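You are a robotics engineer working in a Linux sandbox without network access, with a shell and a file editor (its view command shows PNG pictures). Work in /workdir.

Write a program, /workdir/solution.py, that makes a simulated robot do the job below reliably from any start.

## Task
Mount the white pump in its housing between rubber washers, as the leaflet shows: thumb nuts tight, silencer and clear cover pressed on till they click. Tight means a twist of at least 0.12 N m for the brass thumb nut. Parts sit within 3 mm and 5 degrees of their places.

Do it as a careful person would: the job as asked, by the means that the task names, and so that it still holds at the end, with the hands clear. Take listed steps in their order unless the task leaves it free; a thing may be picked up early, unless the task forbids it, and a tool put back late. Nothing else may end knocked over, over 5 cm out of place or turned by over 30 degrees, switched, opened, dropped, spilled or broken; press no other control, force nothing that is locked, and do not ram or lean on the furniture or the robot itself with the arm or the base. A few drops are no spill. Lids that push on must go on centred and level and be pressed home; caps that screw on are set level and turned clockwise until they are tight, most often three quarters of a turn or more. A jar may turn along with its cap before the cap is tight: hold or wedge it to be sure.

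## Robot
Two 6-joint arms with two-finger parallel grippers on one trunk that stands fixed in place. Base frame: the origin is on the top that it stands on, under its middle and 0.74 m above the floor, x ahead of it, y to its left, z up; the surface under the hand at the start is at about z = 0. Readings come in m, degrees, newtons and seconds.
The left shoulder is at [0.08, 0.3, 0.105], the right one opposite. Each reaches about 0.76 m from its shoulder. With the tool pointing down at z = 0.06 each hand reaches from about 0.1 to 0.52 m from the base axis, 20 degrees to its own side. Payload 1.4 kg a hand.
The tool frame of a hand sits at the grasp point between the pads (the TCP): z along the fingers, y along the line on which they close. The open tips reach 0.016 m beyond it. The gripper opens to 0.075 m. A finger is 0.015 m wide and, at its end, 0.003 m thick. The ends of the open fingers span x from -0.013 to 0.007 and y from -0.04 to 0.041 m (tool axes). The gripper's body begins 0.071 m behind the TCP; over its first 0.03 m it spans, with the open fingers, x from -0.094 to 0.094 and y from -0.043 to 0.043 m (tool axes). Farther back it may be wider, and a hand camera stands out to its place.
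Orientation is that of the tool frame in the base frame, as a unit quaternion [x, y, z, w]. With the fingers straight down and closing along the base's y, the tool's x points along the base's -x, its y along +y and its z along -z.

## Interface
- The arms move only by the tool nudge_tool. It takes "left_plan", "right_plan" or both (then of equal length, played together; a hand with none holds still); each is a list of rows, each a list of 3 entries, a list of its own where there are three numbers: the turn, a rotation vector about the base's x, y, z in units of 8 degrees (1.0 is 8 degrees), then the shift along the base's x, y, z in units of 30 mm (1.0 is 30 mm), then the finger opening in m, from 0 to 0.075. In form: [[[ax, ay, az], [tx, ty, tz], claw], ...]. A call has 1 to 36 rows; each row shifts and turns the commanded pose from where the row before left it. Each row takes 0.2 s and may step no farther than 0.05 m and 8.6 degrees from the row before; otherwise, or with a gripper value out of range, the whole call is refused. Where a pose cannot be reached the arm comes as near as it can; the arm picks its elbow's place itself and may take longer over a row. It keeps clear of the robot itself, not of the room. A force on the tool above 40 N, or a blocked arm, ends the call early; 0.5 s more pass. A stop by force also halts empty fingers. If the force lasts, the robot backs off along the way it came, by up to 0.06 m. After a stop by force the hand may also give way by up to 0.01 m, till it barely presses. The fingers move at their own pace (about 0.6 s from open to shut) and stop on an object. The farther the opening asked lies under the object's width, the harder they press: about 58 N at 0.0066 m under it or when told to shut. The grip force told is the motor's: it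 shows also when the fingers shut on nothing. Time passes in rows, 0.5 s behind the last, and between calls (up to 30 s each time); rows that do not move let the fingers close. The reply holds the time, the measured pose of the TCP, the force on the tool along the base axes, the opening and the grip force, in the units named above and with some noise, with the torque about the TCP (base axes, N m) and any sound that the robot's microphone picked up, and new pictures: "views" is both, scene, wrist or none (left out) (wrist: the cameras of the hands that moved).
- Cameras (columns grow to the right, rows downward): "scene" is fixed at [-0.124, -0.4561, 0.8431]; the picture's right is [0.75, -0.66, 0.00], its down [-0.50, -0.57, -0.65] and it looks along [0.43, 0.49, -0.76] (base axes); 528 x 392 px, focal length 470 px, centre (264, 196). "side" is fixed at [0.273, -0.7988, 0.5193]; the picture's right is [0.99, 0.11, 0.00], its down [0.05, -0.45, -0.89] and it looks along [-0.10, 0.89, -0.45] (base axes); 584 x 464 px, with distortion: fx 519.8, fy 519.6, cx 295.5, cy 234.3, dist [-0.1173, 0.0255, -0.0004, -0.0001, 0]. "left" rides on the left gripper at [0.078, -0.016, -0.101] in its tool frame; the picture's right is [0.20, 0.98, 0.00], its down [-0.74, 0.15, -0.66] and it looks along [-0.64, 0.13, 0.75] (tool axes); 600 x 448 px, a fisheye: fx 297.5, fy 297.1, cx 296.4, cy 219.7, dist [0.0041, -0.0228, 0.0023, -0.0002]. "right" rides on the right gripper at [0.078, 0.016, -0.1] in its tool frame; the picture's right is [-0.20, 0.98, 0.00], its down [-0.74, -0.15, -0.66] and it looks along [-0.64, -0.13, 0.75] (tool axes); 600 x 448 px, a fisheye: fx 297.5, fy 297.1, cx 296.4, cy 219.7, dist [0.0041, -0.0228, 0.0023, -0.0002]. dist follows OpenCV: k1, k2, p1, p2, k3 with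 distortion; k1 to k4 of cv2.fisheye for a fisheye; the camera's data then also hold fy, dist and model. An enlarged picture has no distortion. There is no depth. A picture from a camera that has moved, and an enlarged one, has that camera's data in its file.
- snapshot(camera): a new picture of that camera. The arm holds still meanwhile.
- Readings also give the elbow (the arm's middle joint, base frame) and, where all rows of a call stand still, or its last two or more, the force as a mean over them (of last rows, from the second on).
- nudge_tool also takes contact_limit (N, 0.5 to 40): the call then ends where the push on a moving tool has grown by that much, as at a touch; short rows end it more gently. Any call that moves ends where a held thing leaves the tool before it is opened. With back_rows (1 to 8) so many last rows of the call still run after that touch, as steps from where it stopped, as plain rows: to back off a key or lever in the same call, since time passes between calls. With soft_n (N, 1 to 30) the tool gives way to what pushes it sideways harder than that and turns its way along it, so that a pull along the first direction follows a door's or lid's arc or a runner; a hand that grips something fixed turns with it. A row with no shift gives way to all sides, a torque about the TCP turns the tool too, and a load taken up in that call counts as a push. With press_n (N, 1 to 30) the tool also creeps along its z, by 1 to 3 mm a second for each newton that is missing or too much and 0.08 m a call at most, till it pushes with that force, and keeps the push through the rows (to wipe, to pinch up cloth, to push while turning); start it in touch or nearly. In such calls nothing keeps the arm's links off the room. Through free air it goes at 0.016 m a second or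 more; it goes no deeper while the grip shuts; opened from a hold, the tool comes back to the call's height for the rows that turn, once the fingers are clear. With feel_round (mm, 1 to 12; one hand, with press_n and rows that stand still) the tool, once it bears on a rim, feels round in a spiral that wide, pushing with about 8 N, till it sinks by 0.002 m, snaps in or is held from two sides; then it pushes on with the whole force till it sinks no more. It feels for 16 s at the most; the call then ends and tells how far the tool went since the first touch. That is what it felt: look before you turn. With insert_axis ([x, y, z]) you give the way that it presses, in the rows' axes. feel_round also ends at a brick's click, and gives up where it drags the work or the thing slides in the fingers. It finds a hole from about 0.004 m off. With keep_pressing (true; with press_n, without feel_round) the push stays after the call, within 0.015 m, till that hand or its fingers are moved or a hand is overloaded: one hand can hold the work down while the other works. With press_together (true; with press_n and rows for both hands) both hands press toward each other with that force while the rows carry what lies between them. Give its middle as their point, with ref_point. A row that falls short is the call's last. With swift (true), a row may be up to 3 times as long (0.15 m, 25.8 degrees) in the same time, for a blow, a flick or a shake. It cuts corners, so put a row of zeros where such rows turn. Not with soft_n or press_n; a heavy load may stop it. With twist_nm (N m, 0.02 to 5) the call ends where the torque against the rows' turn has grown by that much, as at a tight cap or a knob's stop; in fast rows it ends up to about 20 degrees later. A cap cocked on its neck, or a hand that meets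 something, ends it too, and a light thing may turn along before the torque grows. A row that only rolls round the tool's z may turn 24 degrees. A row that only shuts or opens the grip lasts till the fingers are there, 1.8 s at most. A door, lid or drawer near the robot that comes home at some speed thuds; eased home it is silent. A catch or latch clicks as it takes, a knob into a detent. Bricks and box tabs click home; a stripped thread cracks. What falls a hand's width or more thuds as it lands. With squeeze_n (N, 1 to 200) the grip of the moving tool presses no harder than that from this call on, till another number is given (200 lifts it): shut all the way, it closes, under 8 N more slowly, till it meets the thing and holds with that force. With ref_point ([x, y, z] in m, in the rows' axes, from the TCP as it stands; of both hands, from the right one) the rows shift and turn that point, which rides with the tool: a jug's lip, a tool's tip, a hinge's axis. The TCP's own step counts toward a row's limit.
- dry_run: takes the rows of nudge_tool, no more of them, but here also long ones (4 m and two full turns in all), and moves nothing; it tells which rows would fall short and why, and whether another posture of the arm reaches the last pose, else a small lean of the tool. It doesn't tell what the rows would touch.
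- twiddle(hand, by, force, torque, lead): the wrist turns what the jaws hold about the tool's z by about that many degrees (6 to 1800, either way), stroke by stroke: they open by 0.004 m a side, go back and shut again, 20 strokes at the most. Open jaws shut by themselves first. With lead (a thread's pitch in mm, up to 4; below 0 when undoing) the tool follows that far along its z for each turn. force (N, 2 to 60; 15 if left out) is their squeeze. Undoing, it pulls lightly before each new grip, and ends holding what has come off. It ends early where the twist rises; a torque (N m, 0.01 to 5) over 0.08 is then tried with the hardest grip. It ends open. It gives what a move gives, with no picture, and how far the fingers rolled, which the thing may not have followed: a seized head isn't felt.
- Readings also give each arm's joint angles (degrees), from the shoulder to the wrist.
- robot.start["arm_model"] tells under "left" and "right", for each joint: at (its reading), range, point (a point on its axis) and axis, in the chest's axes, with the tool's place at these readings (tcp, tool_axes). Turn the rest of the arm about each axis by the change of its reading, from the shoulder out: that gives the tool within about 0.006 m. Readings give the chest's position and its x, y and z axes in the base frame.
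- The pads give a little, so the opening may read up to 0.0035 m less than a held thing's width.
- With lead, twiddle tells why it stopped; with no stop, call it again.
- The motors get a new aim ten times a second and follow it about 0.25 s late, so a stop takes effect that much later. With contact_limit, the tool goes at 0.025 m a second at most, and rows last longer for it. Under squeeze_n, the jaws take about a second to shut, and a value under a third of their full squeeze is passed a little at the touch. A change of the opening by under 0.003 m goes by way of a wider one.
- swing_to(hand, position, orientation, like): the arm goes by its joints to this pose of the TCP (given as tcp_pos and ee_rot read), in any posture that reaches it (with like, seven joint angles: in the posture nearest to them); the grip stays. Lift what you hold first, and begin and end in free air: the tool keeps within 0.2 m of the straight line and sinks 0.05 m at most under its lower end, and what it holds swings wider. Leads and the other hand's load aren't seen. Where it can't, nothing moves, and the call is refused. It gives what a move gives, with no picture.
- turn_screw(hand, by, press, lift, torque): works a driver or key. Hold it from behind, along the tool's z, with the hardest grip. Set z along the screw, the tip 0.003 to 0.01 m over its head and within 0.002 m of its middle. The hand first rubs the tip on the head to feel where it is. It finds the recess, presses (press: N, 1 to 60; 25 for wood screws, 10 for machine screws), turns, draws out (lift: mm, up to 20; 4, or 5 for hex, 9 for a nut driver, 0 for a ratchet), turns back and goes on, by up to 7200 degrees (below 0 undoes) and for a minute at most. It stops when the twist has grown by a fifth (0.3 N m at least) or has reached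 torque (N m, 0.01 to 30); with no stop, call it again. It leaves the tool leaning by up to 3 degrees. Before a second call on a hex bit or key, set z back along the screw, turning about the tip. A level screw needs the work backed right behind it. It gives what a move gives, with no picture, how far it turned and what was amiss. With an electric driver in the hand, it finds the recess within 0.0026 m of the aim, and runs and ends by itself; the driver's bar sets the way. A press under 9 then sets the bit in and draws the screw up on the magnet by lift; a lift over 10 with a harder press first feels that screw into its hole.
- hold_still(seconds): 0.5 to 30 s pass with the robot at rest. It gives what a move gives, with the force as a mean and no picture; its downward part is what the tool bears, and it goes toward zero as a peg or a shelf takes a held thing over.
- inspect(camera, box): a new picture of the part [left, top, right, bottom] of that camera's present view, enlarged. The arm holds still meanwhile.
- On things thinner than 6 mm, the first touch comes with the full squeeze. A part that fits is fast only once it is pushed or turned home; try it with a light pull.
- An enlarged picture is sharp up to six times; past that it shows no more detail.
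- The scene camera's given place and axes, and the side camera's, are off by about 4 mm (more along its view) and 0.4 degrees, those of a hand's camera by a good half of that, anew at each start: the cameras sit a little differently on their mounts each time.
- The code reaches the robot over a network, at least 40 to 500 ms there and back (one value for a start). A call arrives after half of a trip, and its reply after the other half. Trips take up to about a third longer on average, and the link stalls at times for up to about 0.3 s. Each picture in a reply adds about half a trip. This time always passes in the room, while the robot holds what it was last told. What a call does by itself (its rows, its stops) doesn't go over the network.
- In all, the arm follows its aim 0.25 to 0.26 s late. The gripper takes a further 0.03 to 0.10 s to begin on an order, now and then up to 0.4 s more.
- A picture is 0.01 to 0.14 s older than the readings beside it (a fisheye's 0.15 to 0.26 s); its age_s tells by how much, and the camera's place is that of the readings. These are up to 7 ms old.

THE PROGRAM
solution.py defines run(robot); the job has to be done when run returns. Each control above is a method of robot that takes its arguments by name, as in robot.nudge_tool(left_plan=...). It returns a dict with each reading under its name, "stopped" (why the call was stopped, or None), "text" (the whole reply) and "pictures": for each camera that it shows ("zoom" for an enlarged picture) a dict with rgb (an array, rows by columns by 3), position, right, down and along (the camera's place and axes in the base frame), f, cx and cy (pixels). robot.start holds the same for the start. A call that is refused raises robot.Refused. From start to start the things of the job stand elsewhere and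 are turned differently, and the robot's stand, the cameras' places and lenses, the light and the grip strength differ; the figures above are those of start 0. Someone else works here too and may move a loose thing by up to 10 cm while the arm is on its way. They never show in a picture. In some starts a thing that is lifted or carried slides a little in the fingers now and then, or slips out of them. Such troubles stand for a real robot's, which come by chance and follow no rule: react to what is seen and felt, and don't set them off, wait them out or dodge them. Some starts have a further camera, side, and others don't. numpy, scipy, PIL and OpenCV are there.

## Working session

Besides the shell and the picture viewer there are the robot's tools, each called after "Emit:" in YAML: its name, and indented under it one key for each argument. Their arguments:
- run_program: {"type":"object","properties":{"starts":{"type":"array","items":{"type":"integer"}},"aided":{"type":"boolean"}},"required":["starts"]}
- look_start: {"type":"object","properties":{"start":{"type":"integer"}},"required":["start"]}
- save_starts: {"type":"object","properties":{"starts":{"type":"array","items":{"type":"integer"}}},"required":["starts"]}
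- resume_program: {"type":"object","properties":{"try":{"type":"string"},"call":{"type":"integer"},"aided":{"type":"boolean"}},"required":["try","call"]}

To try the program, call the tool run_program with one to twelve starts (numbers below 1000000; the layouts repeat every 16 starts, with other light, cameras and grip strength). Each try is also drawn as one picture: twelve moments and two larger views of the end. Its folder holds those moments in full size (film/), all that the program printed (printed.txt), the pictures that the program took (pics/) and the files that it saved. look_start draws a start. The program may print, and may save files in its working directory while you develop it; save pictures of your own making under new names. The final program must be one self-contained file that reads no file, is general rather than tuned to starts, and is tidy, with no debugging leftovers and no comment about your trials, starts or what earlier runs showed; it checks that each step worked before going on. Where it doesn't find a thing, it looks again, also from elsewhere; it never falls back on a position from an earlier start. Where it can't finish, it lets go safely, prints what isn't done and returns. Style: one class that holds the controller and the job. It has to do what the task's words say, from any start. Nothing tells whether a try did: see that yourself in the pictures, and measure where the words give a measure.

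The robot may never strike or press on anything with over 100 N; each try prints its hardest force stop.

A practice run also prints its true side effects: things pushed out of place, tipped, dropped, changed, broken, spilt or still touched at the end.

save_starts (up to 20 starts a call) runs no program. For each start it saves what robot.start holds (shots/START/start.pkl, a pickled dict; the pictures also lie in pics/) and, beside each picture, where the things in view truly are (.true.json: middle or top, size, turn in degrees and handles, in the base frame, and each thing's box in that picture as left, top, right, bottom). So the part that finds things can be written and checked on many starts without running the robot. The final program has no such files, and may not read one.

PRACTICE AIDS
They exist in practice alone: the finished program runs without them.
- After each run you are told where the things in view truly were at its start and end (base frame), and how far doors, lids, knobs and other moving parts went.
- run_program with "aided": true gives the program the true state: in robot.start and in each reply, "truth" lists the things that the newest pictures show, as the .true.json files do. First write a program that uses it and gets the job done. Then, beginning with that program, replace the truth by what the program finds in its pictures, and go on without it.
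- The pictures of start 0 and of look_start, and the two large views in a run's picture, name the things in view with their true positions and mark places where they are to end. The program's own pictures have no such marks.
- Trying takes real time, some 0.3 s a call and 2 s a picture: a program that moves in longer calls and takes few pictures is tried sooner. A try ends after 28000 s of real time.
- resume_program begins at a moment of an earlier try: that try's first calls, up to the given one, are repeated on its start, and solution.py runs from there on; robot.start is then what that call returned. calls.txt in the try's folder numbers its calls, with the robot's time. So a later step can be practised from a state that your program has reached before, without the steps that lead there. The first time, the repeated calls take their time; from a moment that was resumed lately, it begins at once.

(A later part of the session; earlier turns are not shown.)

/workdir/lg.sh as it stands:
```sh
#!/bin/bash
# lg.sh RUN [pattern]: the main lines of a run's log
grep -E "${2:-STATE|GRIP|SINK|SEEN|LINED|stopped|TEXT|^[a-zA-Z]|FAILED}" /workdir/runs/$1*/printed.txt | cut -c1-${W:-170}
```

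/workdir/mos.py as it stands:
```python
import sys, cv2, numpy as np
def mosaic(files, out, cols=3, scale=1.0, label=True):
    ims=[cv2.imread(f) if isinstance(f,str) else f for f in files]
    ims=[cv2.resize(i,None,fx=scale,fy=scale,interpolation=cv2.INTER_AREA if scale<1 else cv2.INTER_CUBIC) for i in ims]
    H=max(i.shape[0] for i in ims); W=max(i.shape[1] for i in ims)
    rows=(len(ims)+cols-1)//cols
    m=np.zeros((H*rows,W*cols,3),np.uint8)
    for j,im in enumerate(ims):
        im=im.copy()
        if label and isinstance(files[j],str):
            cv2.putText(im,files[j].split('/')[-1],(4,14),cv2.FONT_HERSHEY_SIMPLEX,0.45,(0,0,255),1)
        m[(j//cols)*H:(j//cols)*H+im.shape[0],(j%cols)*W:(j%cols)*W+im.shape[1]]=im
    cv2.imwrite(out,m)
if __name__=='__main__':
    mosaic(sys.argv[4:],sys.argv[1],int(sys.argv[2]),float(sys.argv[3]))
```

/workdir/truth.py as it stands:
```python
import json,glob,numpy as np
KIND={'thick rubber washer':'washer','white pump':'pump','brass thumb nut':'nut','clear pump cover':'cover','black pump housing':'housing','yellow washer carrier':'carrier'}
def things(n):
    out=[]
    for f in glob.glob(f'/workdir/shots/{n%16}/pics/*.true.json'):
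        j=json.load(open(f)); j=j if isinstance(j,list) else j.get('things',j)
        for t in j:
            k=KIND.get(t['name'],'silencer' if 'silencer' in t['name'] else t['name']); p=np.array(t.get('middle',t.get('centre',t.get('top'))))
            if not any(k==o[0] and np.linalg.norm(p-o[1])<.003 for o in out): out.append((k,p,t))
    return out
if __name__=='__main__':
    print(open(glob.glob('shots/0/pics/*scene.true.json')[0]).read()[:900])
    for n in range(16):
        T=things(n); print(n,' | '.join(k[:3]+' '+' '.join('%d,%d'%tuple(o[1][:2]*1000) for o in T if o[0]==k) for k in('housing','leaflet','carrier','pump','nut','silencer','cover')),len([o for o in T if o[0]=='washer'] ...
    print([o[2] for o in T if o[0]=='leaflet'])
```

```bash
cd /workdir && awk '/STATE == 17/,/^#422 LINED/' runs/020_start29/printed.txt | cut -c1-260 | head -40; sed -n 398,412p runs/020_start29/calls.txt | cut -c1-200
```

```text
#398 STATE == 17 mount a silencer t=698 real=1299
  #399 TEXT right hand would fall short: row 9 (row 9: the arm would meet the robot's body; short by 0.051 m and 0.0 degrees; no clear posture reaches the last po
#400 GRIP silencer [ 133.8 -419.6    1.7] right yaw -73 tilt 0 dry runs 2
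#403   silencer 0.78/1.00 x3 warm -1.10 L94 at [ 135.5 -423.8    2. ] moved [ 1.7 -4.2  0.3]mm [-0.6  0.1 -0. ]deg s
#404 settle x1 [0.8 1.  2.5]mm [-0.1 -0.4 -0.3]deg
#405   silencer 0.75/1.00 x3 warm -1.08 L82 at [ 134.9 -424.1    2.1] moved [-0.6 -0.3  0.1]mm [-0.2  0.   0. ]deg s
#408 settle x3 [3.9 0.3 1.9]mm [ 0.5 -0.5 -1.6]deg
mount a silencer: the fingers do not get about the silencer
  #409 TEXT right hand would fall short: row 12 (row 12: the arm would meet the robot's body; short by 0.027 m and 0.0 degrees; no clear posture reaches the last 
#410 GRIP silencer [ 134.9 -424.1    2.1] right yaw 1 tilt 0 dry runs 2
#412   silencer 0.74/1.00 x3 warm -1.13 L58 at [ 135.7 -423.4    2. ] moved [ 0.7  0.7 -0.1]mm [-0.  0. -0.]deg s
#413 settle x1 [-0.1 -0.2  0.2]mm [ 0.1  0.1 -0. ]deg
#414   silencer 0.77/1.00 x3 warm -1.17 L40 at [ 135.4 -423.1    2.2] moved [-0.2  0.3  0.2]mm [ 0.1  0.  -0. ]deg s
#415 settle x1 [-0.5  0.1 -0.8]mm [-0.  -0.1 -0. ]deg
#418   silencer 0.73/0.64 warm -1.22 L30 at [ 135.9 -422.7   29.8] moved [-0.2 -0.1 -0.1]mm [ 0.   0.1 -0. ]deg 
#418   silencer 0.73/0.64 x3 warm -1.22 L30 at [ 135.9 -422.7   29.8] moved [-0.2 -0.1 -0.1]mm [ 0.   0.1 -0. ]deg s
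#418 HELD w 0.015 [ 0.7 -0.2 20.1]mm [0.5 0.4 1. ]deg
#420 housing right 0.79/0.80 [-0.2  0.2 -0. ]mm [-0.1  0.1  0.1]deg 
#420   silencer 0.63/0.59 warm -0.94 L33 at [ 335.8 -214.4  108.3] moved [0.1 0.1 0. ]mm [-0.  0. -0.]deg 
#420   silencer 0.64/0.59 x3 warm -1.01 L33 at [ 335.8 -214.4  108.3] moved [ 0.1  0.1 -0. ]mm [-0.2  0.2  0. ]deg s
#421 settle x1 [-0.3  0.3 -0.1]mm [ 0.  -0.   0.3]deg
#422 housing right 0.74/0.77 [ 0.  -0.3 -0.1]mm [ 0.  -0.1 -0.1]deg 
#422   silencer 0.67/0.59 warm -1.01 L37 at [ 336.2 -213.4   95.1] moved [-0.  0. -0.]mm [-0.  0. -0.]deg 
#422   silencer 0.68/0.59 x3 warm -0.97 L38 at [ 336.8 -213.4   94.1] moved [ 0.6 -0.  -1. ]mm [-0.6  0.9  0.1]deg s
#422 LINED x3 [ 0.   0.7 -0.2]mm [ 0.2 -0.1  0.2]deg
398 697.5 s nudge_tool
399 697.8 s dry_run
400 698.0 s dry_run
401 706.0 s nudge_tool
402 709.1 s nudge_tool
403 709.2 s inspect
404 710.9 s nudge_tool
405 711.1 s inspect
406 712.7 s nudge_tool
407 713.8 s nudge_tool
408 714.9 s nudge_tool
409 715.1 s dry_run
410 715.3 s dry_run
411 722.1 s nudge_tool
412 722.4 s inspect
```

```bash
cd /workdir && awk '/STATE == 17/,/^#521 SINK/' runs/020_start30/printed.txt | cut -c1-250 | awk 'NR<6 || NR>70' | head -40; grep -c . runs/020_start30/printed.txt; python truth.py | head -40
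```

```text
#431 STATE == 17 mount a silencer t=820 real=1413
  #432 TEXT right hand would fall short: row 9, 10 (row 9: the arm would meet the robot's body; short by 0.048 m and 0.0 degrees; no clear posture reaches the las
  #433 TEXT right hand would fall short: row 10 (row 10: the arm would meet the robot's body; short by 0.047 m and 0.0 degrees; no clear posture reaches the last 
  #434 TEXT right hand would fall short: row 8, 9, 10 (row 8: the arm would meet the robot's body; short by 0.007 m and 0.0 degrees; no clear posture reaches the 
  #435 TEXT right hand would fall short: row 10 (row 10: the arm would meet the robot's body; short by 0.046 m and 0.0 degrees; no clear posture reaches the last 
  #502 TEXT right hand would fall short: row 7, 8 (row 7: the arm would meet the robot's body; short by 0.035 m and 1.0 degrees; no clear posture reaches the last
  #503 TEXT right hand would fall short: row 9, 10, 11 (row 9: the arm would meet the robot's body; short by 0.017 m and 0.0 degrees; no clear posture reaches the
  #504 TEXT right hand would fall short: row 9, 10, 11 (row 9: the arm would meet the robot's body; short by 0.018 m and 0.0 degrees; no clear posture reaches the
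  #505 TEXT right hand would fall short: row 7, 8 (row 7: the arm would meet the robot's body; short by 0.012 m and 2.0 degrees; no clear posture reaches the last
#505 GRIP silencer [ 145.6 -263.7    1.8] right yaw -7 tilt -8 dry runs 74
#507   silencer 0.76/1.00 x3 warm -0.97 L96 at [ 145.  -262.6    1.9] moved [-0.6  1.1  0.1]mm [-0.3  0.5 -0. ]deg s
#508 settle x1 [ 0.4 -0.  -0.3]mm [-0.1 -0.4 -0.1]deg
#509   silencer 0.75/1.00 x3 warm -0.87 L82 at [ 145.4 -262.7    1.5] moved [ 0.4 -0.2 -0.4]mm [ 0.1  0.2 -0. ]deg s
#511 settle x2 [ 0.5  0.1 -0.1]mm [-0.2  0.  -0.2]deg
#514   silencer 0.72/0.65 warm -0.76 L64 at [ 145.3 -262.8   28.9] moved [ 0.6 -0.1  0.1]mm [ 0.   0.3 -0. ]deg 
#514   silencer 0.72/0.65 x3 warm -0.76 L64 at [ 145.3 -262.8   28.9] moved [ 0.6 -0.2  0.1]mm [ 0.   0.3 -0. ]deg s
#514 HELD w 0.0148 [-1.3 -0.1 20.8]mm [ 0.8 -7.3 -6.9]deg
#516 housing right 0.79/0.83 [0.3 0.8 0.3]mm [-0.1 -0.   0.1]deg 
#516   silencer 0.74/0.59 warm -0.78 L90 at [322.7 -18.9 111.1] moved [ 0.1  0.  -0. ]mm [ 0.  0. -0.]deg 
#516   silencer 0.75/0.59 x3 warm -0.79 L91 at [322.6 -18.7 111.5] moved [-0.   0.3  0.4]mm [ 0.4 -0.1  0.4]deg s
#519 settle x3 [ 0.3  0.7 -2.2]mm [-0.2  0.1 -0.2]deg
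#520 housing right 0.82/0.83 [-0.1 -0.4  0.1]mm [-0.1  0.  -0. ]deg 
#520   silencer 0.73/0.59 warm -0.80 L89 at [320.8 -19.1  92.6] moved [-0.  0. -0.]mm [ 0. -0.  0.]deg 
#520   silencer 0.73/0.60 x3 warm -0.79 L89 at [321.3 -19.8  90.6] moved [ 0.5 -0.7 -2. ]mm [ 0.7  2.3 -0.3]deg s
#520 LINED x5 [-0.2  0.2 -2.7]mm [-0.2  0.1 -0.1]deg
#521 SINK to 81.8: z 86.1 [-0.6  0.   1.1]mm [ 0.1 -0.  -0. ]deg strain [ 0.6  0.  -4.3] F [1.6, 1.3, 1.2] w 0.0148 
519
{"time_s": 0.0, "things": [{"name": "thick rubber washer", "centre": [0.292, 0.201, 0.01], "size": [0.019, 0.019, 0.009], "yaw": -112.0, "tilt": 0, "foot_top_z": [0.005, 0.014], "box": [206, 179, 214, 187]}, {"name": "thick rubber washer", "centre": [0.276, 0.162, 0.01], "size": [0.019, 0.019, 0.009], "yaw": -112.0, "tilt": 0, "foot_top_z": [0.005, 0.014], "box": [210, 191, 219, 200]}, {"name": "thick rubber washer", "centre": [0.26, 0.123, 0.01], "size": [0.019, 0.019, 0.009], "yaw": -112.0, "tilt": 0, "foot_top_z": [0.005, 0.014], "box": [215, 204, 223, 213]}, {"name": "thick rubber washer", "centre": [0.331, 0.185, 0.01], "size": [0.019, 0.019, 0.009], "yaw": -112.0, "tilt": 0, "foot_top_z": [0.005, 0.014], "box": [223, 175, 231, 183]}, {"name": "thick rubber washer", "centre": [0.314, 0.146, 0.01], "size": [0.019, 0.019, 0.009], "yaw": -112.0, "tilt": 0, "foot_top_z": [0.005, 0.014],
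0 hou 320,-20 | lea 614,-20 | car 295,154 | pum 443,236 | nut 148,-51 189,-220 172,-174 | sil 148,-232 | cov 377,-216 6
1 hou 320,-20 | lea 617,-37 | car 222,210 | pum 389,264 | nut 170,-119 327,-136 242,-185 | sil 124,-181 | cov 355,-240 6
2 hou 320,-20 | lea 614,-20 | car 307,152 | pum 442,198 | nut 371,-150 197,-107 223,-203 | sil 183,-252 | cov 414,-275 6
3 hou 320,-20 | lea 619,-41 | car 233,203 | pum 414,151 | nut 276,-169 119,-171 195,-220 | sil 144,-337 | cov 435,-214 6
4 hou 320,-20 | lea 606,-14 | car 262,141 | pum 390,133 | nut 328,-122 214,-226 179,-174 | sil 356,-357 | cov 363,-228 6
5 hou 320,-70 | lea 618,-66 | car 189,134 | pum 401,85 | nut 195,-195 210,-279 263,-198 | sil 232,-410 | cov 382,-293 6
6 hou 320,-70 | lea 614,-70 | car 190,135 | pum 336,149 | nut 135,-125 203,-263 269,-203 | sil 251,-267 | cov 386,-267 6
7 hou 320,-20 | lea 596,-56 | car 175,100 | pum 350,157 | nut 164,-159 172,-88 205,-226 | sil 328,-332 | cov 356,-205 6
8 hou 320,-120 | lea 614,-120 | car 200,86 | pum 383,31 | nut 321,-310 158,-266 190,-380 | sil 384,-428 | cov 420,-296 6
9 hou 320,-20 | lea 614,-20 | car 184,149 | pum 421,196 | nut 188,-50 262,-147 191,-218 | sil 388,-372 | cov 377,-250 6
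10 hou 320,-20 | lea 608,-101 | car 213,155 | pum 410,164 | nut 167,-30 269,-128 147,-155 | sil 224,-296 | cov 384,-202 6
11 hou 320,30 | lea 614,30 | car 198,192 | pum 369,322 | nut 173,-95 192,-151 309,-215 | sil 265,-174 | cov 433,-225 6
12 hou 320,-120 | lea 615,-51 | car 255,55 | pum 413,24 | nut 287,-229 200,-215 266,-289 | sil 127,-377 | cov 410,-298 6
13 hou 320,-220 | lea 618,-279 | car 169,-61 | pum 395,-18 | nut 203,-329 195,-447 201,-515 | sil 114,-421 | cov 372,-500 6
14 hou 320,-20 | lea 600,-99 | car 233,156 | pum 538,185 | nut 193,-104 165,-153 244,-193 | sil 146,-262 | cov 382,-257 6
15 hou 320,-120 | lea 614,-120 | car 215,104 | pum 345,54 | nut 165,-103 250,-254 244,-327 | sil 251,-436 | cov 386,-310 6
[{'name': 'leaflet', 'centre': [0.614, -0.12, 0.133], 'size': [0.42, 0.193, 0.265], 'yaw': -90.0, 'tilt': 0, 'foot_top_z': [0.0, 0.265], 'box': [426, 146, 538, 359]}]
```

Emit:
run_program:
  starts: [19,27,18,23]

```text
start 19: the program ran to its end; ended at 836 s after 640 calls; force stops 0; side effects: none; picture: runs/021_start19/film.png
truly, at the start (base frame, m): thick rubber washer middle [0.228, 0.25, 0.01], turned -110.0 degrees; thick rubber washer middle [0.213, 0.21, 0.01], turned -110.0 degrees; thick rubber washer middle [0.198, 0.171, 0.01], turned -110.0 degrees; thick rubber washer middle [0.267, 0.235, 0.01], turned -110.0 degrees; thick rubber washer middle [0.252, 0.196, 0.01], turned -110.0 degrees; thick rubber washer middle [0.238, 0.156, 0.01], turned -110.0 degrees; white pump middle [0.414, 0.151, 0.012], turned 159.0 degrees; brass thumb nut middle [0.276, -0.169, 0.006], turned -106.0 degrees; brass thumb nut middle [0.119, -0.171, 0.006], turned -55.0 degrees; brass thumb nut middle [0.195, -0.22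, 0.006], turned -107.0 degrees; blue silencer middle [0.144, -0.337, 0.008], turned -113.0 degrees; clear pump cover middle [0.435, -0.214, 0.036], turned -89.0 degrees; yellow washer carrier middle [0.233, 0.203, 0.006], turned -110.0 degrees; black pump housing middle [0.32, -0.02, 0.056], turned -90.0 degrees; leaflet middle [0.619, -0.041, 0.133], turned -90.0 degrees
truly, at the end (base frame, m): thick rubber washer middle [0.3, -0.057, 0.075], turned -40.0 degrees; thick rubber washer middle [0.363, -0.019, 0.075], turned -20.0 degrees; thick rubber washer middle [0.299, -0.057, 0.063], turned -17.0 degrees; thick rubber washer middle [0.298, 0.016, 0.075], turned -136.0 degrees; thick rubber washer middle [0.298, 0.016, 0.063], turned -130.0 degrees; thick rubber washer middle [0.363, -0.02, 0.063], turned -134.0 degrees; white pump middle [0.314, -0.011, 0.079], turned 31.0 degrees; brass thumb nut middle [0.363, -0.019, 0.085], turned 145.0 degrees; brass thumb nut middle [0.299, -0.058, 0.085], turned -74.0 degrees; brass thumb nut middle [0.298, 0.017, 0.085], turned -105.0 degrees; blue silencer middle [0.32, -0.02, 0.093], turned -88.0 degrees; clear pump cover middle [0.32, -0.02, 0.087], turned -56.0 degrees; yellow washer carrier middle [0.233, 0.205, 0.006], turned -110.0 degrees; black pump housing middle [0.32, -0.02, 0.056], turned -89.0 degrees
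  0.]deg 
#615   silencer 0.73/0.62 x3 warm -0.73 L97 at [333.1 -23.8  91.4] moved [ 0.2 -0.9 -2.9]mm [ 0.3  1.3 -0.9]deg s
#615 LINED x5 [-0.4 -0.5 -1. ]mm [-0.3  0.2  0.1]deg
  #616 TEXT heard: snap
#616 SINK to 81.8: z 84.7 [ 0.1  0.1 -0.3]mm [ 0.1  0.3 -0.1]deg strain [-0.2 -0.1 -2.9] F [6.2, 2.9, 5.2] w 0.015 CLICK
#620 housing right 0.85/0.84 [-0.2  0.1  0.1]mm [-0.  -0.1  0.1]deg 
#620   silencer 0.82/1.00 warm -0.82 L121 at [332.9 -22.5  85.5] moved [-0.5 -0.2 -1.5]mm [-0.1 -0.3 -0. ]deg 
#620 SEEN silencer 0.5 []
#620 STATE == 18 mount a cover t=803 real=1224
#620 GRIP cover [ 447.  -217.6   -0.3] right yaw 12 tilt 14 dry runs 0
#622   cover 0.82/1.00 x3 warm 0.23 L44 at [ 446.6 -220.1   -1.4] moved [-0.5 -2.5 -1.1]mm [-0.3  0.  -0. ]deg s
#623 settle x1 [ 0.4 -0.   2.1]mm [ 0.1  0.  -0.1]deg
#624   cover 0.78/0.88 warm 0.24 L37 at [ 446.5 -219.8   -1.7] moved [-0.1  0.3 -0.3]mm [-0.1  0.2 -0. ]deg s
#626 settle x2 [ 0.4 -0.3  1.3]mm [ 0.1 -0.3  0.2]deg
#629   cover 0.82/0.69 warm 0.22 L36 at [ 444.2 -221.5   23.3] moved [-0.   0.1  0.2]mm [ 0.2  0.2 -0.3]deg 
#629   cover 0.82/0.68 warm 0.22 L36 at [ 444.2 -221.5   23.3] moved [-0.   0.1  0.2]mm [ 0.2  0.2 -0.3]deg s
#629 HELD w 0.0269 [17.  -0.1 74.6]mm [ 1.6 14.9 12.4]deg
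#631 housing right 0.66/0.81 [-1.5  0.6 -0.7]mm [-0.2 -0.   0.2]deg 
#631   cover 0.68/0.81 warm 0.19 L38 at [332.4 -22.9 115.5] moved [-0.   0.1 -0. ]mm [ 0.1  0.  -0. ]deg 
#631   cover 0.68/0.80 x3 warm 0.24 L38 at [333.  -21.3 115.5] moved [ 0.5  1.7 -0. ]mm [ 1.5 -0.5 -0.9]deg s
#632 settle x1 [-0.7  0.9 -0.1]mm [-0.1  0.1  0.1]deg
#633 housing right 0.63/0.76 [-0.1 -0.5 -0.1]mm [-0.1 -0.   0. ]deg 
#633   cover 0.64/0.80 warm 0.20 L35 at [332.6 -22.4  61.5] moved [-0.1  0.1  0. ]mm [ 0.1  0.  -0.1]deg 
#633   cover 0.64/0.80 warm 0.23 L35 at [332.6 -22.3  61.6] moved [-0.1  0.2  0.1]mm [ 0.2  0.  -0.2]deg s
#633 LINED x3 [-0.8 -0.1 -0.4]mm [-0.2  0.   0. ]deg
#634 SINK to 48.4: z 52.5 [-0.2  0.4  1. ]mm [ 0.1 -0.1 -0. ]deg strain [ 0.4 -0.2 -4.1] F [1.4, 1.7, 1.1] w 0.0269 
  #635 TEXT heard: snap
#635 SINK to 47.5: z 51.9 [-0.1  0.3  0.4]mm [ 0.4 -0.4 -0.1]deg strain [ 1.   0.  -8.4] F [0.7, 2.0, 2.4] w 0.0269 CLICK
#639 housing right 0.56/0.78 [ 0.4 -0.1  0.3]mm [ 0.2 -0.  -0. ]deg 
#639   cover 0.66/0.91 warm 0.22 L46 at [333.6 -21.6  52. ] moved [ 0.1  0.6 -1.5]mm [ 0.7 -0.4  0. ]deg 
#639 SEEN cover 0.5 []
The pump is mounted.
#639 STATE == 19 take the hands clear t=831 real=1257
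calls 641 pics 150 real 1259 cpu 72

start 27: the program ran to its end; ended at 882 s after 475 calls; force stops 0; side effects: none; picture: runs/021_start27/film.png
truly, at the start (base frame, m): thick rubber washer middle [0.18, 0.236, 0.01], turned -94.0 degrees; thick rubber washer middle [0.177, 0.194, 0.01], turned -94.0 degrees; thick rubber washer middle [0.174, 0.152, 0.01], turned -94.0 degrees; thick rubber washer middle [0.222, 0.233, 0.01], turned -94.0 degrees; thick rubber washer middle [0.219, 0.191, 0.01], turned -94.0 degrees; thick rubber washer middle [0.216, 0.149, 0.01], turned -94.0 degrees; white pump middle [0.369, 0.322, 0.012], turned -60.0 degrees; brass thumb nut middle [0.173, -0.095, 0.006], turned -120.0 degrees; brass thumb nut middle [0.192, -0.151, 0.006], turned -77.0 degrees; brass thumb nut middle [0.309, -0.215, 0.006], turned 138.0 degrees; blue silencer middle [0.265, -0.174, 0.008], turned -119.0 degrees; clear pump cover middle [0.433, -0.225, 0.036], turned -92.0 degrees; yellow washer carrier middle [0.198, 0.192, 0.006], turned -94.0 degrees; black pump housing middle [0.32, 0.03, 0.056], turned -90.0 degrees; leaflet middle [0.614, 0.03, 0.133], turned -90.0 degrees
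truly, at the end (base frame, m): thick rubber washer middle [0.298, -0.007, 0.075], turned -135.0 degrees; thick rubber washer middle [0.363, 0.029, 0.075], turned -110.0 degrees; thick rubber washer middle [0.298, -0.007, 0.063], turned -96.0 degrees; thick rubber washer middle [0.3, 0.067, 0.075], turned -120.0 degrees; thick rubber washer middle [0.3, 0.068, 0.063], turned -108.0 degrees; thick rubber washer middle [0.363, 0.03, 0.063], turned -95.0 degrees; white pump middle [0.331, 0.03, 0.079], turned -91.0 degrees; brass thumb nut middle [0.363, 0.029, 0.085], turned -119.0 degrees; brass thumb nut middle [0.299, 0.067, 0.085], turned -19.0 degrees; brass thumb nut middle [0.298, -0.007, 0.085], turned 124.0 degrees; blue silencer middle [0.32, 0.03, 0.093], turned 171.0 degrees; clear pump cover middle [0.32, 0.03, 0.087], turned -49.0 degrees; yellow washer carrier middle [0.197, 0.192, 0.006], turned -95.0 degrees; black pump housing middle [0.32, 0.03, 0.056], turned -91.0 degrees
 [ 0.3  0.7 -0.3]mm [ 0.2  0.1 -0.3]deg strain [-0.4 -0.7 -2.9] F [1.4, 1.0, 2.4] w 0.0147 CLICK
#451 housing right 0.80/0.85 [-0.   0.1 -0. ]mm [-0.1 -0.1  0. ]deg 
#451   silencer 0.81/1.00 warm -0.97 L112 at [324.8  31.7  85.9] moved [ 0.1  0.1 -1.1]mm [-0.1  0.2 -0. ]deg 
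#451 SEEN silencer 0.9 []
#451 STATE == 18 mount a cover t=836 real=1198
#451 GRIP cover [ 438.4 -223.7    0.3] right yaw 11 tilt 18 dry runs 0
#453   cover 0.82/1.00 x3 warm 0.19 L43 at [ 440.  -223.1   -0.9] moved [ 1.7  0.5 -1.2]mm [-0.5  0.1  0. ]deg s
#454 settle x1 [-1.3 -0.2  2.3]mm [ 0.1  0.  -0.1]deg
#455   cover 0.79/0.87 warm 0.17 L47 at [ 440.1 -223.    -1.2] moved [ 0.1  0.2 -0.4]mm [-0.1  0.1 -0. ]deg s
#458 settle x3 [ 0.4 -0.5 -2.7]mm [-0.1  0.2  0.1]deg
#461   cover 0.82/0.64 warm 0.19 L42 at [ 436.8 -224.3   22. ] moved [0.1 0.1 0. ]mm [ 0.1  0.  -0.1]deg 
#461   cover 0.82/0.64 warm 0.19 L42 at [ 436.8 -224.3   22. ] moved [ 0.1  0.1 -0. ]mm [ 0.1  0.  -0.1]deg s
#461 HELD w 0.0268 [19.3 -0.4 71.3]mm [ 2.2 18.1 11.5]deg
#463 housing right 0.67/0.79 [-0.6  0.5 -0.7]mm [-0.2  0.   0.3]deg 
#463   cover 0.54/0.77 warm 0.16 L57 at [325.1  32.2 113.7] moved [0.2 0.5 0.2]mm [-0.1  0.1 -0.1]deg 
#463   cover 0.73/0.80 x3 warm 0.15 L47 at [325.8  34.8 109.6] moved [ 0.9  3.1 -3.9]mm [ 2.6 -0.6 -1.5]deg s
#465 settle x2 [-0.1  0.1  2.8]mm [ 0.4 -0.2  0.1]deg
#466 housing right 0.66/0.78 [ 0.3 -0.8  0.1]mm [ 0.  -0.  -0.1]deg 
#466   cover 0.67/0.81 warm 0.16 L44 at [325.   31.6  65.1] moved [-0.1  0.   0. ]mm [ 0.1  0.1 -0.1]deg 
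#466   cover 0.69/0.82 warm 0.16 L44 at [325.   31.7  65.1] moved [-0.1  0.1  0. ]mm [ 0.1  0.1 -0.2]deg s
#466 LINED x4 [0.4 0.2 3.2]mm [ 0.4 -0.1  0.1]deg
#467 SINK to 48.4: z 52.2 [1.9 1.6 0.7]mm [ 0.8 -0.6  0.1]deg strain [-1.1 -0.6 -3.7] F [2.0, 2.4, 2.5] w 0.0268 
#468 SINK to 47.5: z 51.8 [1.3 1.9 0.3]mm [ 0.8 -0.6 -0.1]deg strain [-1.6 -1.5 -8. ] F [1.0, 0.7, 2.8] w 0.0268 
#469 SINK to 47.5: z 51.6 [0.8 1.9 0.1]mm [ 0.5 -0.3 -0. ]deg strain [ -2.   -2.7 -12.1] F [-0.4, 0.0, 3.0] w 0.0268 
  #470 TEXT heard: snap
#470 SINK to 47.5: z 50.7 [ 0.8  1.4 -0.8]mm [ 0.4 -0.4 -0.1]deg strain [ -2.3  -3.5 -15.2] F [-1.0, -3.3, 4.5] w 0.0268 CLICK
#474 housing right 0.56/0.78 [-0.1 -0.4  0. ]mm [ 0.2 -0.   0. ]deg 
#474   cover 0.64/0.92 warm 0.15 L53 at [324.7  32.2  51.8] moved [ 0.   0.6 -1.7]mm [ 0.8 -0.3  0. ]deg 
#474 SEEN cover 0.3 []
The pump is mounted.
#474 STATE == 19 take the hands clear t=875 real=1244
calls 476 pics 129 real 1247 cpu 50

start 18: the program ran to its end; ended at 886 s after 560 calls; force stops 0; side effects: none; picture: runs/021_start18/film.png
truly, at the start (base frame, m): thick rubber washer middle [0.28, 0.191, 0.01], turned -82.0 degrees; thick rubber washer middle [0.286, 0.149, 0.01], turned -82.0 degrees; thick rubber washer middle [0.292, 0.108, 0.01], turned -82.0 degrees; thick rubber washer middle [0.336, 0.206, 0.01], turned -82.0 degrees; thick rubber washer middle [0.327, 0.155, 0.01], turned -82.0 degrees; thick rubber washer middle [0.333, 0.114, 0.01], turned -82.0 degrees; white pump middle [0.442, 0.198, 0.012], turned -84.0 degrees; brass thumb nut middle [0.371, -0.15, 0.006], turned -106.0 degrees; brass thumb nut middle [0.197, -0.107, 0.006], turned -55.0 degrees; brass thumb nut middle [0.223, -0.203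, 0.006], turned 146.0 degrees; blue silencer middle [0.183, -0.252, 0.008], turned -96.0 degrees; clear pump cover middle [0.414, -0.275, 0.036], turned -112.0 degrees; yellow washer carrier middle [0.307, 0.152, 0.006], turned -82.0 degrees; black pump housing middle [0.32, -0.02, 0.056], turned -90.0 degrees; leaflet middle [0.614, -0.02, 0.133], turned -90.0 degrees
truly, at the end (base frame, m): thick rubber washer middle [0.298, 0.017, 0.075], turned -112.0 degrees; thick rubber washer middle [0.298, -0.057, 0.063], turned 157.0 degrees; thick rubber washer middle [0.362, -0.02, 0.063], turned -179.0 degrees; thick rubber washer middle [0.299, -0.057, 0.075], turned 163.0 degrees; thick rubber washer middle [0.363, -0.02, 0.075], turned 148.0 degrees; thick rubber washer middle [0.298, 0.017, 0.063], turned -98.0 degrees; white pump middle [0.33, -0.02, 0.079], turned -90.0 degrees; brass thumb nut middle [0.363, -0.02, 0.085], turned -122.0 degrees; brass thumb nut middle [0.298, 0.017, 0.085], turned -94.0 degrees; brass thumb nut middle [0.298, -0.057, 0.085], turned 127.0 degrees; blue silencer middle [0.319, -0.02, 0.093], turned -39.0 degrees; clear pump cover middle [0.32, -0.02, 0.087], turned -68.0 degrees; yellow washer carrier middle [0.306, 0.153, 0.006], turned -82.0 degrees; black pump housing middle [0.32, -0.02, 0.056], turned -90.0 degrees
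 0.2  1.3 -0.1]mm [ 0.4 -0.2  0.2]deg strain [-0.1 -1.2 -3.1] F [2.5, 3.8, 2.4] w 0.015 CLICK
#536 housing right 0.80/0.84 [-0.2 -0.4 -0.1]mm [ 0.1 -0.2 -0.1]deg 
#536   silencer 0.74/1.00 warm -0.89 L61 at [314.6 -25.1  84.5] moved [ 0.   0.4 -2.5]mm [-0.  -0.3 -0. ]deg 
#536 SEEN silencer -0.5 []
#536 STATE == 18 mount a cover t=849 real=1289
#536 GRIP cover [ 401.8 -281.    -1.1] right yaw 3 tilt 10 dry runs 0
#538   cover 0.80/1.00 x3 warm 0.23 L38 at [ 404.2 -284.4   -0.7] moved [ 2.4 -3.4  0.4]mm [ 0.1 -0.1  0. ]deg s
#539 settle x1 [-0.2  0.1  1.9]mm [-0.2  0.1 -0. ]deg
#540   cover 0.77/0.92 warm 0.26 L34 at [ 404.  -284.6   -0.8] moved [-0.2 -0.2 -0.1]mm [ 0.1 -0.   0. ]deg s
#543 settle x3 [ 0.5 -1.2 -1.6]mm [-0.   0.1 -0.1]deg
#546   cover 0.80/0.69 warm 0.26 L28 at [ 402.1 -285.9   24. ] moved [-0.  0. -0.]mm [ 0.1  0.3 -0.1]deg 
#546   cover 0.80/0.69 warm 0.26 L28 at [ 402.1 -285.9   24. ] moved [-0.   0.  -0.1]mm [ 0.1  0.4 -0.1]deg s
#546 HELD w 0.0268 [10.7 -0.6 73.6]mm [ 0.8 10.3  3.3]deg
#548 housing right 0.67/0.85 [-0.9 -0.8 -1. ]mm [-0.1  0.3  0.2]deg 
#548   cover 0.64/0.78 warm 0.26 L31 at [314.  -28.3 117.4] moved [-0.   0.1 -0. ]mm [ 0.1  0.  -0.1]deg 
#548   cover 0.64/0.77 x3 warm 0.23 L31 at [314.2 -27.3 117.6] moved [0.2 1.  0.2]mm [ 1.1 -0.3 -0.6]deg s
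#550 settle x2 [-0.7  1.2  0.7]mm [0.2 0.  0.3]deg
#551 housing right 0.63/0.77 [-0.3  0.4 -0.2]mm [-0.2  0.2  0.1]deg 
#551   cover 0.60/0.77 warm 0.23 L31 at [312.9 -24.5  62. ] moved [-0.1 -0.   0. ]mm [ 0.  0. -0.]deg 
#551   cover 0.62/0.77 warm 0.23 L31 at [312.9 -24.4  62.1] moved [-0.1  0.1  0.1]mm [ 0.1 -0.  -0.1]deg s
#551 LINED x4 [-1.4  1.   0.1]mm [-0.   0.1  0.1]deg
#552 SINK to 48.4: z 52.0 [-0.1  1.3  0.5]mm [ 0.3 -0.1  0.3]deg strain [ 0.2 -0.9 -3.6] F [-2.5, -0.9, 0.2] w 0.0268 
#553 SINK to 47.5: z 52.0 [0.4 0.2 0.5]mm [ 0.5 -0.5 -0. ]deg strain [ 0.5 -0.5 -8.1] F [2.4, 4.3, 3.4] w 0.0268 
#554 SINK to 47.5: z 51.4 [ 0.6  0.4 -0.1]mm [ 0.5 -0.5 -0.1]deg strain [  0.5  -0.3 -12. ] F [0.3, 1.1, 4.6] w 0.0268 
  #555 TEXT heard: snap
#555 SINK to 47.4: z 50.8 [ 0.1  0.6 -0.7]mm [ 0.3 -0.2  0.1]deg strain [  0.6  -0.5 -15.3] F [-1.5, -1.4, 4.0] w 0.0268 CLICK
#559 housing right 0.55/0.83 [ 0.1 -0.7  0.1]mm [ 0.2 -0.1  0.1]deg 
#559   cover 0.58/1.00 warm 0.23 L43 at [314.2 -25.4  51.7] moved [-0.1  0.1 -1.8]mm [ 0.2  0.1 -0. ]deg 
#559 SEEN cover 0.2 []
The pump is mounted.
#559 STATE == 19 take the hands clear t=880 real=1327
calls 561 pics 153 real 1330 cpu 55

start 23: the program ran to its end; ended at 962 s after 477 calls; force stops 0; side effects: none; picture: runs/021_start23/film.png
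truly, at the start (base frame, m): thick rubber washer middle [0.157, 0.144, 0.01], turned -95.0 degrees; thick rubber washer middle [0.154, 0.102, 0.01], turned -95.0 degrees; thick rubber washer middle [0.15, 0.06, 0.01], turned -95.0 degrees; thick rubber washer middle [0.199, 0.14, 0.01], turned -95.0 degrees; thick rubber washer middle [0.196, 0.098, 0.01], turned -95.0 degrees; thick rubber washer middle [0.213, 0.061, 0.01], turned -16.0 degrees; white pump middle [0.35, 0.157, 0.012], turned -154.0 degrees; brass thumb nut middle [0.164, -0.159, 0.006], turned -71.0 degrees; brass thumb nut middle [0.172, -0.088, 0.006], turned -93.0 degrees; brass thumb nut middle [0.205, -0.226, 0.006], turned -72.0 degrees; blue silencer middle [0.328, -0.332, 0.008], turned -59.0 degrees; clear pump cover middle [0.356, -0.205, 0.036], turned -94.0 degrees; black pump housing middle [0.32, -0.02, 0.056], turned -90.0 degrees; leaflet middle [0.596, -0.056, 0.133], turned -86.0 degrees; yellow washer carrier middle [0.175, 0.1, 0.006], turned -95.0 degrees
truly, at the end (base frame, m): thick rubber washer middle [0.299, -0.057, 0.075], turned -98.0 degrees; thick rubber washer middle [0.298, 0.016, 0.075], turned -74.0 degrees; thick rubber washer middle [0.3, -0.058, 0.063], turned -123.0 degrees; thick rubber washer middle [0.363, -0.019, 0.075], turned -178.0 degrees; thick rubber washer middle [0.298, 0.017, 0.063], turned -86.0 degrees; thick rubber washer middle [0.363, -0.019, 0.063], turned -94.0 degrees; white pump middle [0.315, -0.029, 0.079], turned 151.0 degrees; brass thumb nut middle [0.298, 0.017, 0.085], turned -105.0 degrees; brass thumb nut middle [0.363, -0.019, 0.085], turned -149.0 degrees; brass thumb nut middle [0.299, -0.058, 0.085], turned -71.0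 degrees; blue silencer middle [0.32, -0.019, 0.093], turned -4.0 degrees; clear pump cover middle [0.32, -0.02, 0.087], turned -64.0 degrees; yellow washer carrier middle [0.175, 0.1, 0.006], turned -94.0 degrees; black pump housing middle [0.32, -0.02, 0.056], turned -89.0 degrees
 [-0. -0.  0.]deg 
#452   silencer 0.64/0.58 x3 warm -0.83 L14 at [317.4 -19.8  95.1] moved [ 0.2  0.2 -0.3]mm [-0.1  0.1  0. ]deg s
#452 LINED x4 [0.3 0.1 0.2]mm [-0.   0.1 -0.1]deg
  #453 TEXT heard: snap
#453 SINK to 81.8: z 84.9 [ 0.   0.6 -0.1]mm [-0.1 -0.2  0.2]deg strain [ 0.  -0.7 -3.1] F [3.7, 2.1, 4.0] w 0.0148 CLICK
#457 housing right 0.76/0.84 [-0.3  0.2 -0.1]mm [ 0.1  0.1 -0. ]deg 
#457   silencer 0.74/1.00 warm -1.03 L61 at [316.9 -19.5  85.4] moved [-0.1  0.6 -1.6]mm [ 0.  -0.3  0. ]deg 
#457 SEEN silencer 0.4 []
#457 STATE == 18 mount a cover t=923 real=1238
#457 GRIP cover [ 353.  -205.6    0.1] right yaw 18 tilt 10 dry runs 0
#459   cover 0.80/1.00 x3 warm 0.14 L36 at [ 352.  -206.1   -0.2] moved [-0.9 -0.5 -0.3]mm [-0.7 -0.2  0. ]deg s
#460 settle x1 [0.  0.3 1. ]mm [-0.1  0.2 -0.1]deg
#461   cover 0.77/0.92 warm 0.13 L32 at [ 351.8 -205.7   -0.4] moved [-0.2  0.4 -0.2]mm [ 0.   0.2 -0. ]deg s
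#462 settle x1 [-0.4 -0.7  0.1]mm [ 0.2 -0.2 -0. ]deg
#465   cover 0.82/0.70 warm 0.20 L26 at [ 350.6 -207.7   23.4] moved [-0.2 -0.  -0.4]mm [ 0.1  0.2 -0.2]deg 
#465   cover 0.82/0.70 warm 0.16 L25 at [ 350.6 -207.7   23.3] moved [-0.2 -0.1 -0.5]mm [ 0.1  0.3 -0.2]deg s
#465 HELD w 0.027 [11.3 -0.6 76. ]mm [ 2.1 10.5 17.9]deg
#467 housing right 0.63/0.85 [-1.   0.3 -0.2]mm [-0.   0.   0.2]deg 
#467   cover 0.66/0.79 warm 0.14 L29 at [317.2 -19.7 119.4] moved [ 0.   0.1 -0. ]mm [ 0.1  0.  -0. ]deg 
#467   cover 0.69/0.80 x3 warm 0.14 L29 at [317.5 -18.8 119.5] moved [0.4 1.  0.1]mm [ 1.  -0.3 -0.5]deg s
#469 settle x2 [-0.4 -0.1 -1.6]mm [-0.2  0.2 -0.2]deg
#470 housing right 0.62/0.77 [-0.5 -0.2 -0.5]mm [-0.1  0.1  0.1]deg 
#470   cover 0.60/0.79 warm 0.10 L30 at [316.  -20.3  60.3] moved [-0.1  0.1  0. ]mm [ 0.1  0.  -0. ]deg 
#470   cover 0.63/0.79 x2 warm 0.13 L30 at [315.8 -19.9  60.2] moved [-0.3  0.5 -0.1]mm [ 0.3  0.3 -0.5]deg s
#470 LINED x4 [-0.9 -0.3 -1.6]mm [-0.3  0.2  0. ]deg
#471 SINK to 48.4: z 52.2 [-1.   0.7  0.7]mm [ 0.4 -0.   0. ]deg strain [ 1.  -0.1 -3.8] F [0.5, 2.1, 1.5] w 0.027 
  #472 TEXT heard: snap
#472 SINK to 47.5: z 51.0 [-0.6  0.1 -0.5]mm [ 0.3 -0.1  0.2]deg strain [ 1.8  0.3 -7.3] F [2.5, 4.0, 4.7] w 0.027 CLICK
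#476 housing right 0.53/0.82 [-0.  -1.4  0.1]mm [ 0.3 -0.3 -0. ]deg 
#476   cover 0.62/0.97 warm 0.13 L40 at [317.  -19.6  51.7] moved [-0.   0.3 -1.8]mm [ 0.6 -0.2 -0. ]deg 
#476 SEEN cover 0.2 []
The pump is mounted.
#476 STATE == 19 take the hands clear t=956 real=1276
calls 478 pics 143 real 1279 cpu 53
```

```bash
cd /workdir; for s in 19 27 18 23; do echo "=== $s"; ./lg.sh 021_start$s "stopped|TEXT [^hr]|^[a-zA-Z]|FAILED|REFUSED|thud" | grep -v "torque grew" | cut -c1-220; done
```

```text
=== 19
  #160 TEXT left hand would fall short: row 11 (row 11: the arm would meet the robot's body; short by 0.03 m and 0.0 degrees; no clear posture reaches the last po
mount a silencer: the fingers do not get about the silencer
The pump is mounted.
calls 641 pics 150 real 1259 cpu 72
=== 27
  #145 TEXT left hand would fall short: row 10 (row 10: the arm would meet the robot's body; short by 0.018 m and 0.0 degrees; no clear posture reaches the last p
  #146 TEXT left hand would fall short: row 10 (row 10: the arm would meet the robot's body; short by 0.034 m and 0.0 degrees; no clear posture reaches the last p
  #148 TEXT left hand would fall short: row 10 (row 10: the arm would meet the robot's body; short by 0.027 m and 0.0 degrees; no clear posture reaches the last p
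  #149 TEXT left hand would fall short: row 10 (row 10: the arm would meet the robot's body; short by 0.041 m and 0.0 degrees; no clear posture reaches the last p
  #151 TEXT left hand would fall short: row 11 (row 11: the arm would meet the robot's body; short by 0.037 m and 0.0 degrees; no clear posture reaches the last p
  #192 TEXT left hand would fall short: row 10 (row 10: the arm would meet the robot's body; short by 0.044 m and 0.0 degrees; no clear posture reaches the last p
  #193 TEXT left hand would fall short: row 9, 10 (row 9: the arm would meet the robot's body; short by 0.01 m and 0.0 degrees; no clear posture reaches the last 
  #417 nudge_tool stopped: stopped in row 6 (right hand): the held thing left the tool; the commanded pose is now the measured one
The pump is mounted.
calls 476 pics 129 real 1247 cpu 50
=== 18
  #338 nudge_tool stopped: stopped in row 7 (right hand): the held thing left the tool; the commanded pose is now the measured one
  #342 nudge_tool stopped: stopped in row 7 (right hand): the held thing left the tool; the commanded pose is now the measured one
  #346 nudge_tool stopped: stopped in row 7 (right hand): the held thing left the tool; the commanded pose is now the measured one
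  #351 nudge_tool stopped: stopped in row 7 (right hand): the held thing left the tool; the commanded pose is now the measured one
  #355 nudge_tool stopped: stopped in row 8 (right hand): the held thing left the tool; the commanded pose is now the measured one
  #365 nudge_tool stopped: stopped in row 7 (right hand): the held thing left the tool; the commanded pose is now the measured one
  #370 nudge_tool stopped: stopped in row 7 (right hand): the held thing left the tool; the commanded pose is now the measured one
  #374 nudge_tool stopped: stopped in row 7 (right hand): the held thing left the tool; the commanded pose is now the measured one
tighten a nut: the nut does not get tight
  #391 nudge_tool stopped: stopped in row 8 (right hand): the held thing left the tool; the commanded pose is now the measured one
  #396 nudge_tool stopped: stopped in row 7 (right hand): the held thing left the tool; the commanded pose is now the measured one
  #400 nudge_tool stopped: stopped in row 7 (right hand): the held thing left the tool; the commanded pose is now the measured one
  #406 nudge_tool stopped: stopped in row 7 (right hand): the held thing left the tool; the commanded pose is now the measured one
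The pump is mounted.
calls 561 pics 153 real 1330 cpu 55
=== 23
The pump is mounted.
calls 478 pics 143 real 1279 cpu 53
```

```bash
cd /workdir && python mos.py tmp/m.png 2 0.62 runs/021_start19/film.png runs/021_start27/film.png runs/021_start18/film.png runs/021_start23/film.png
```

```text
(no output)
```

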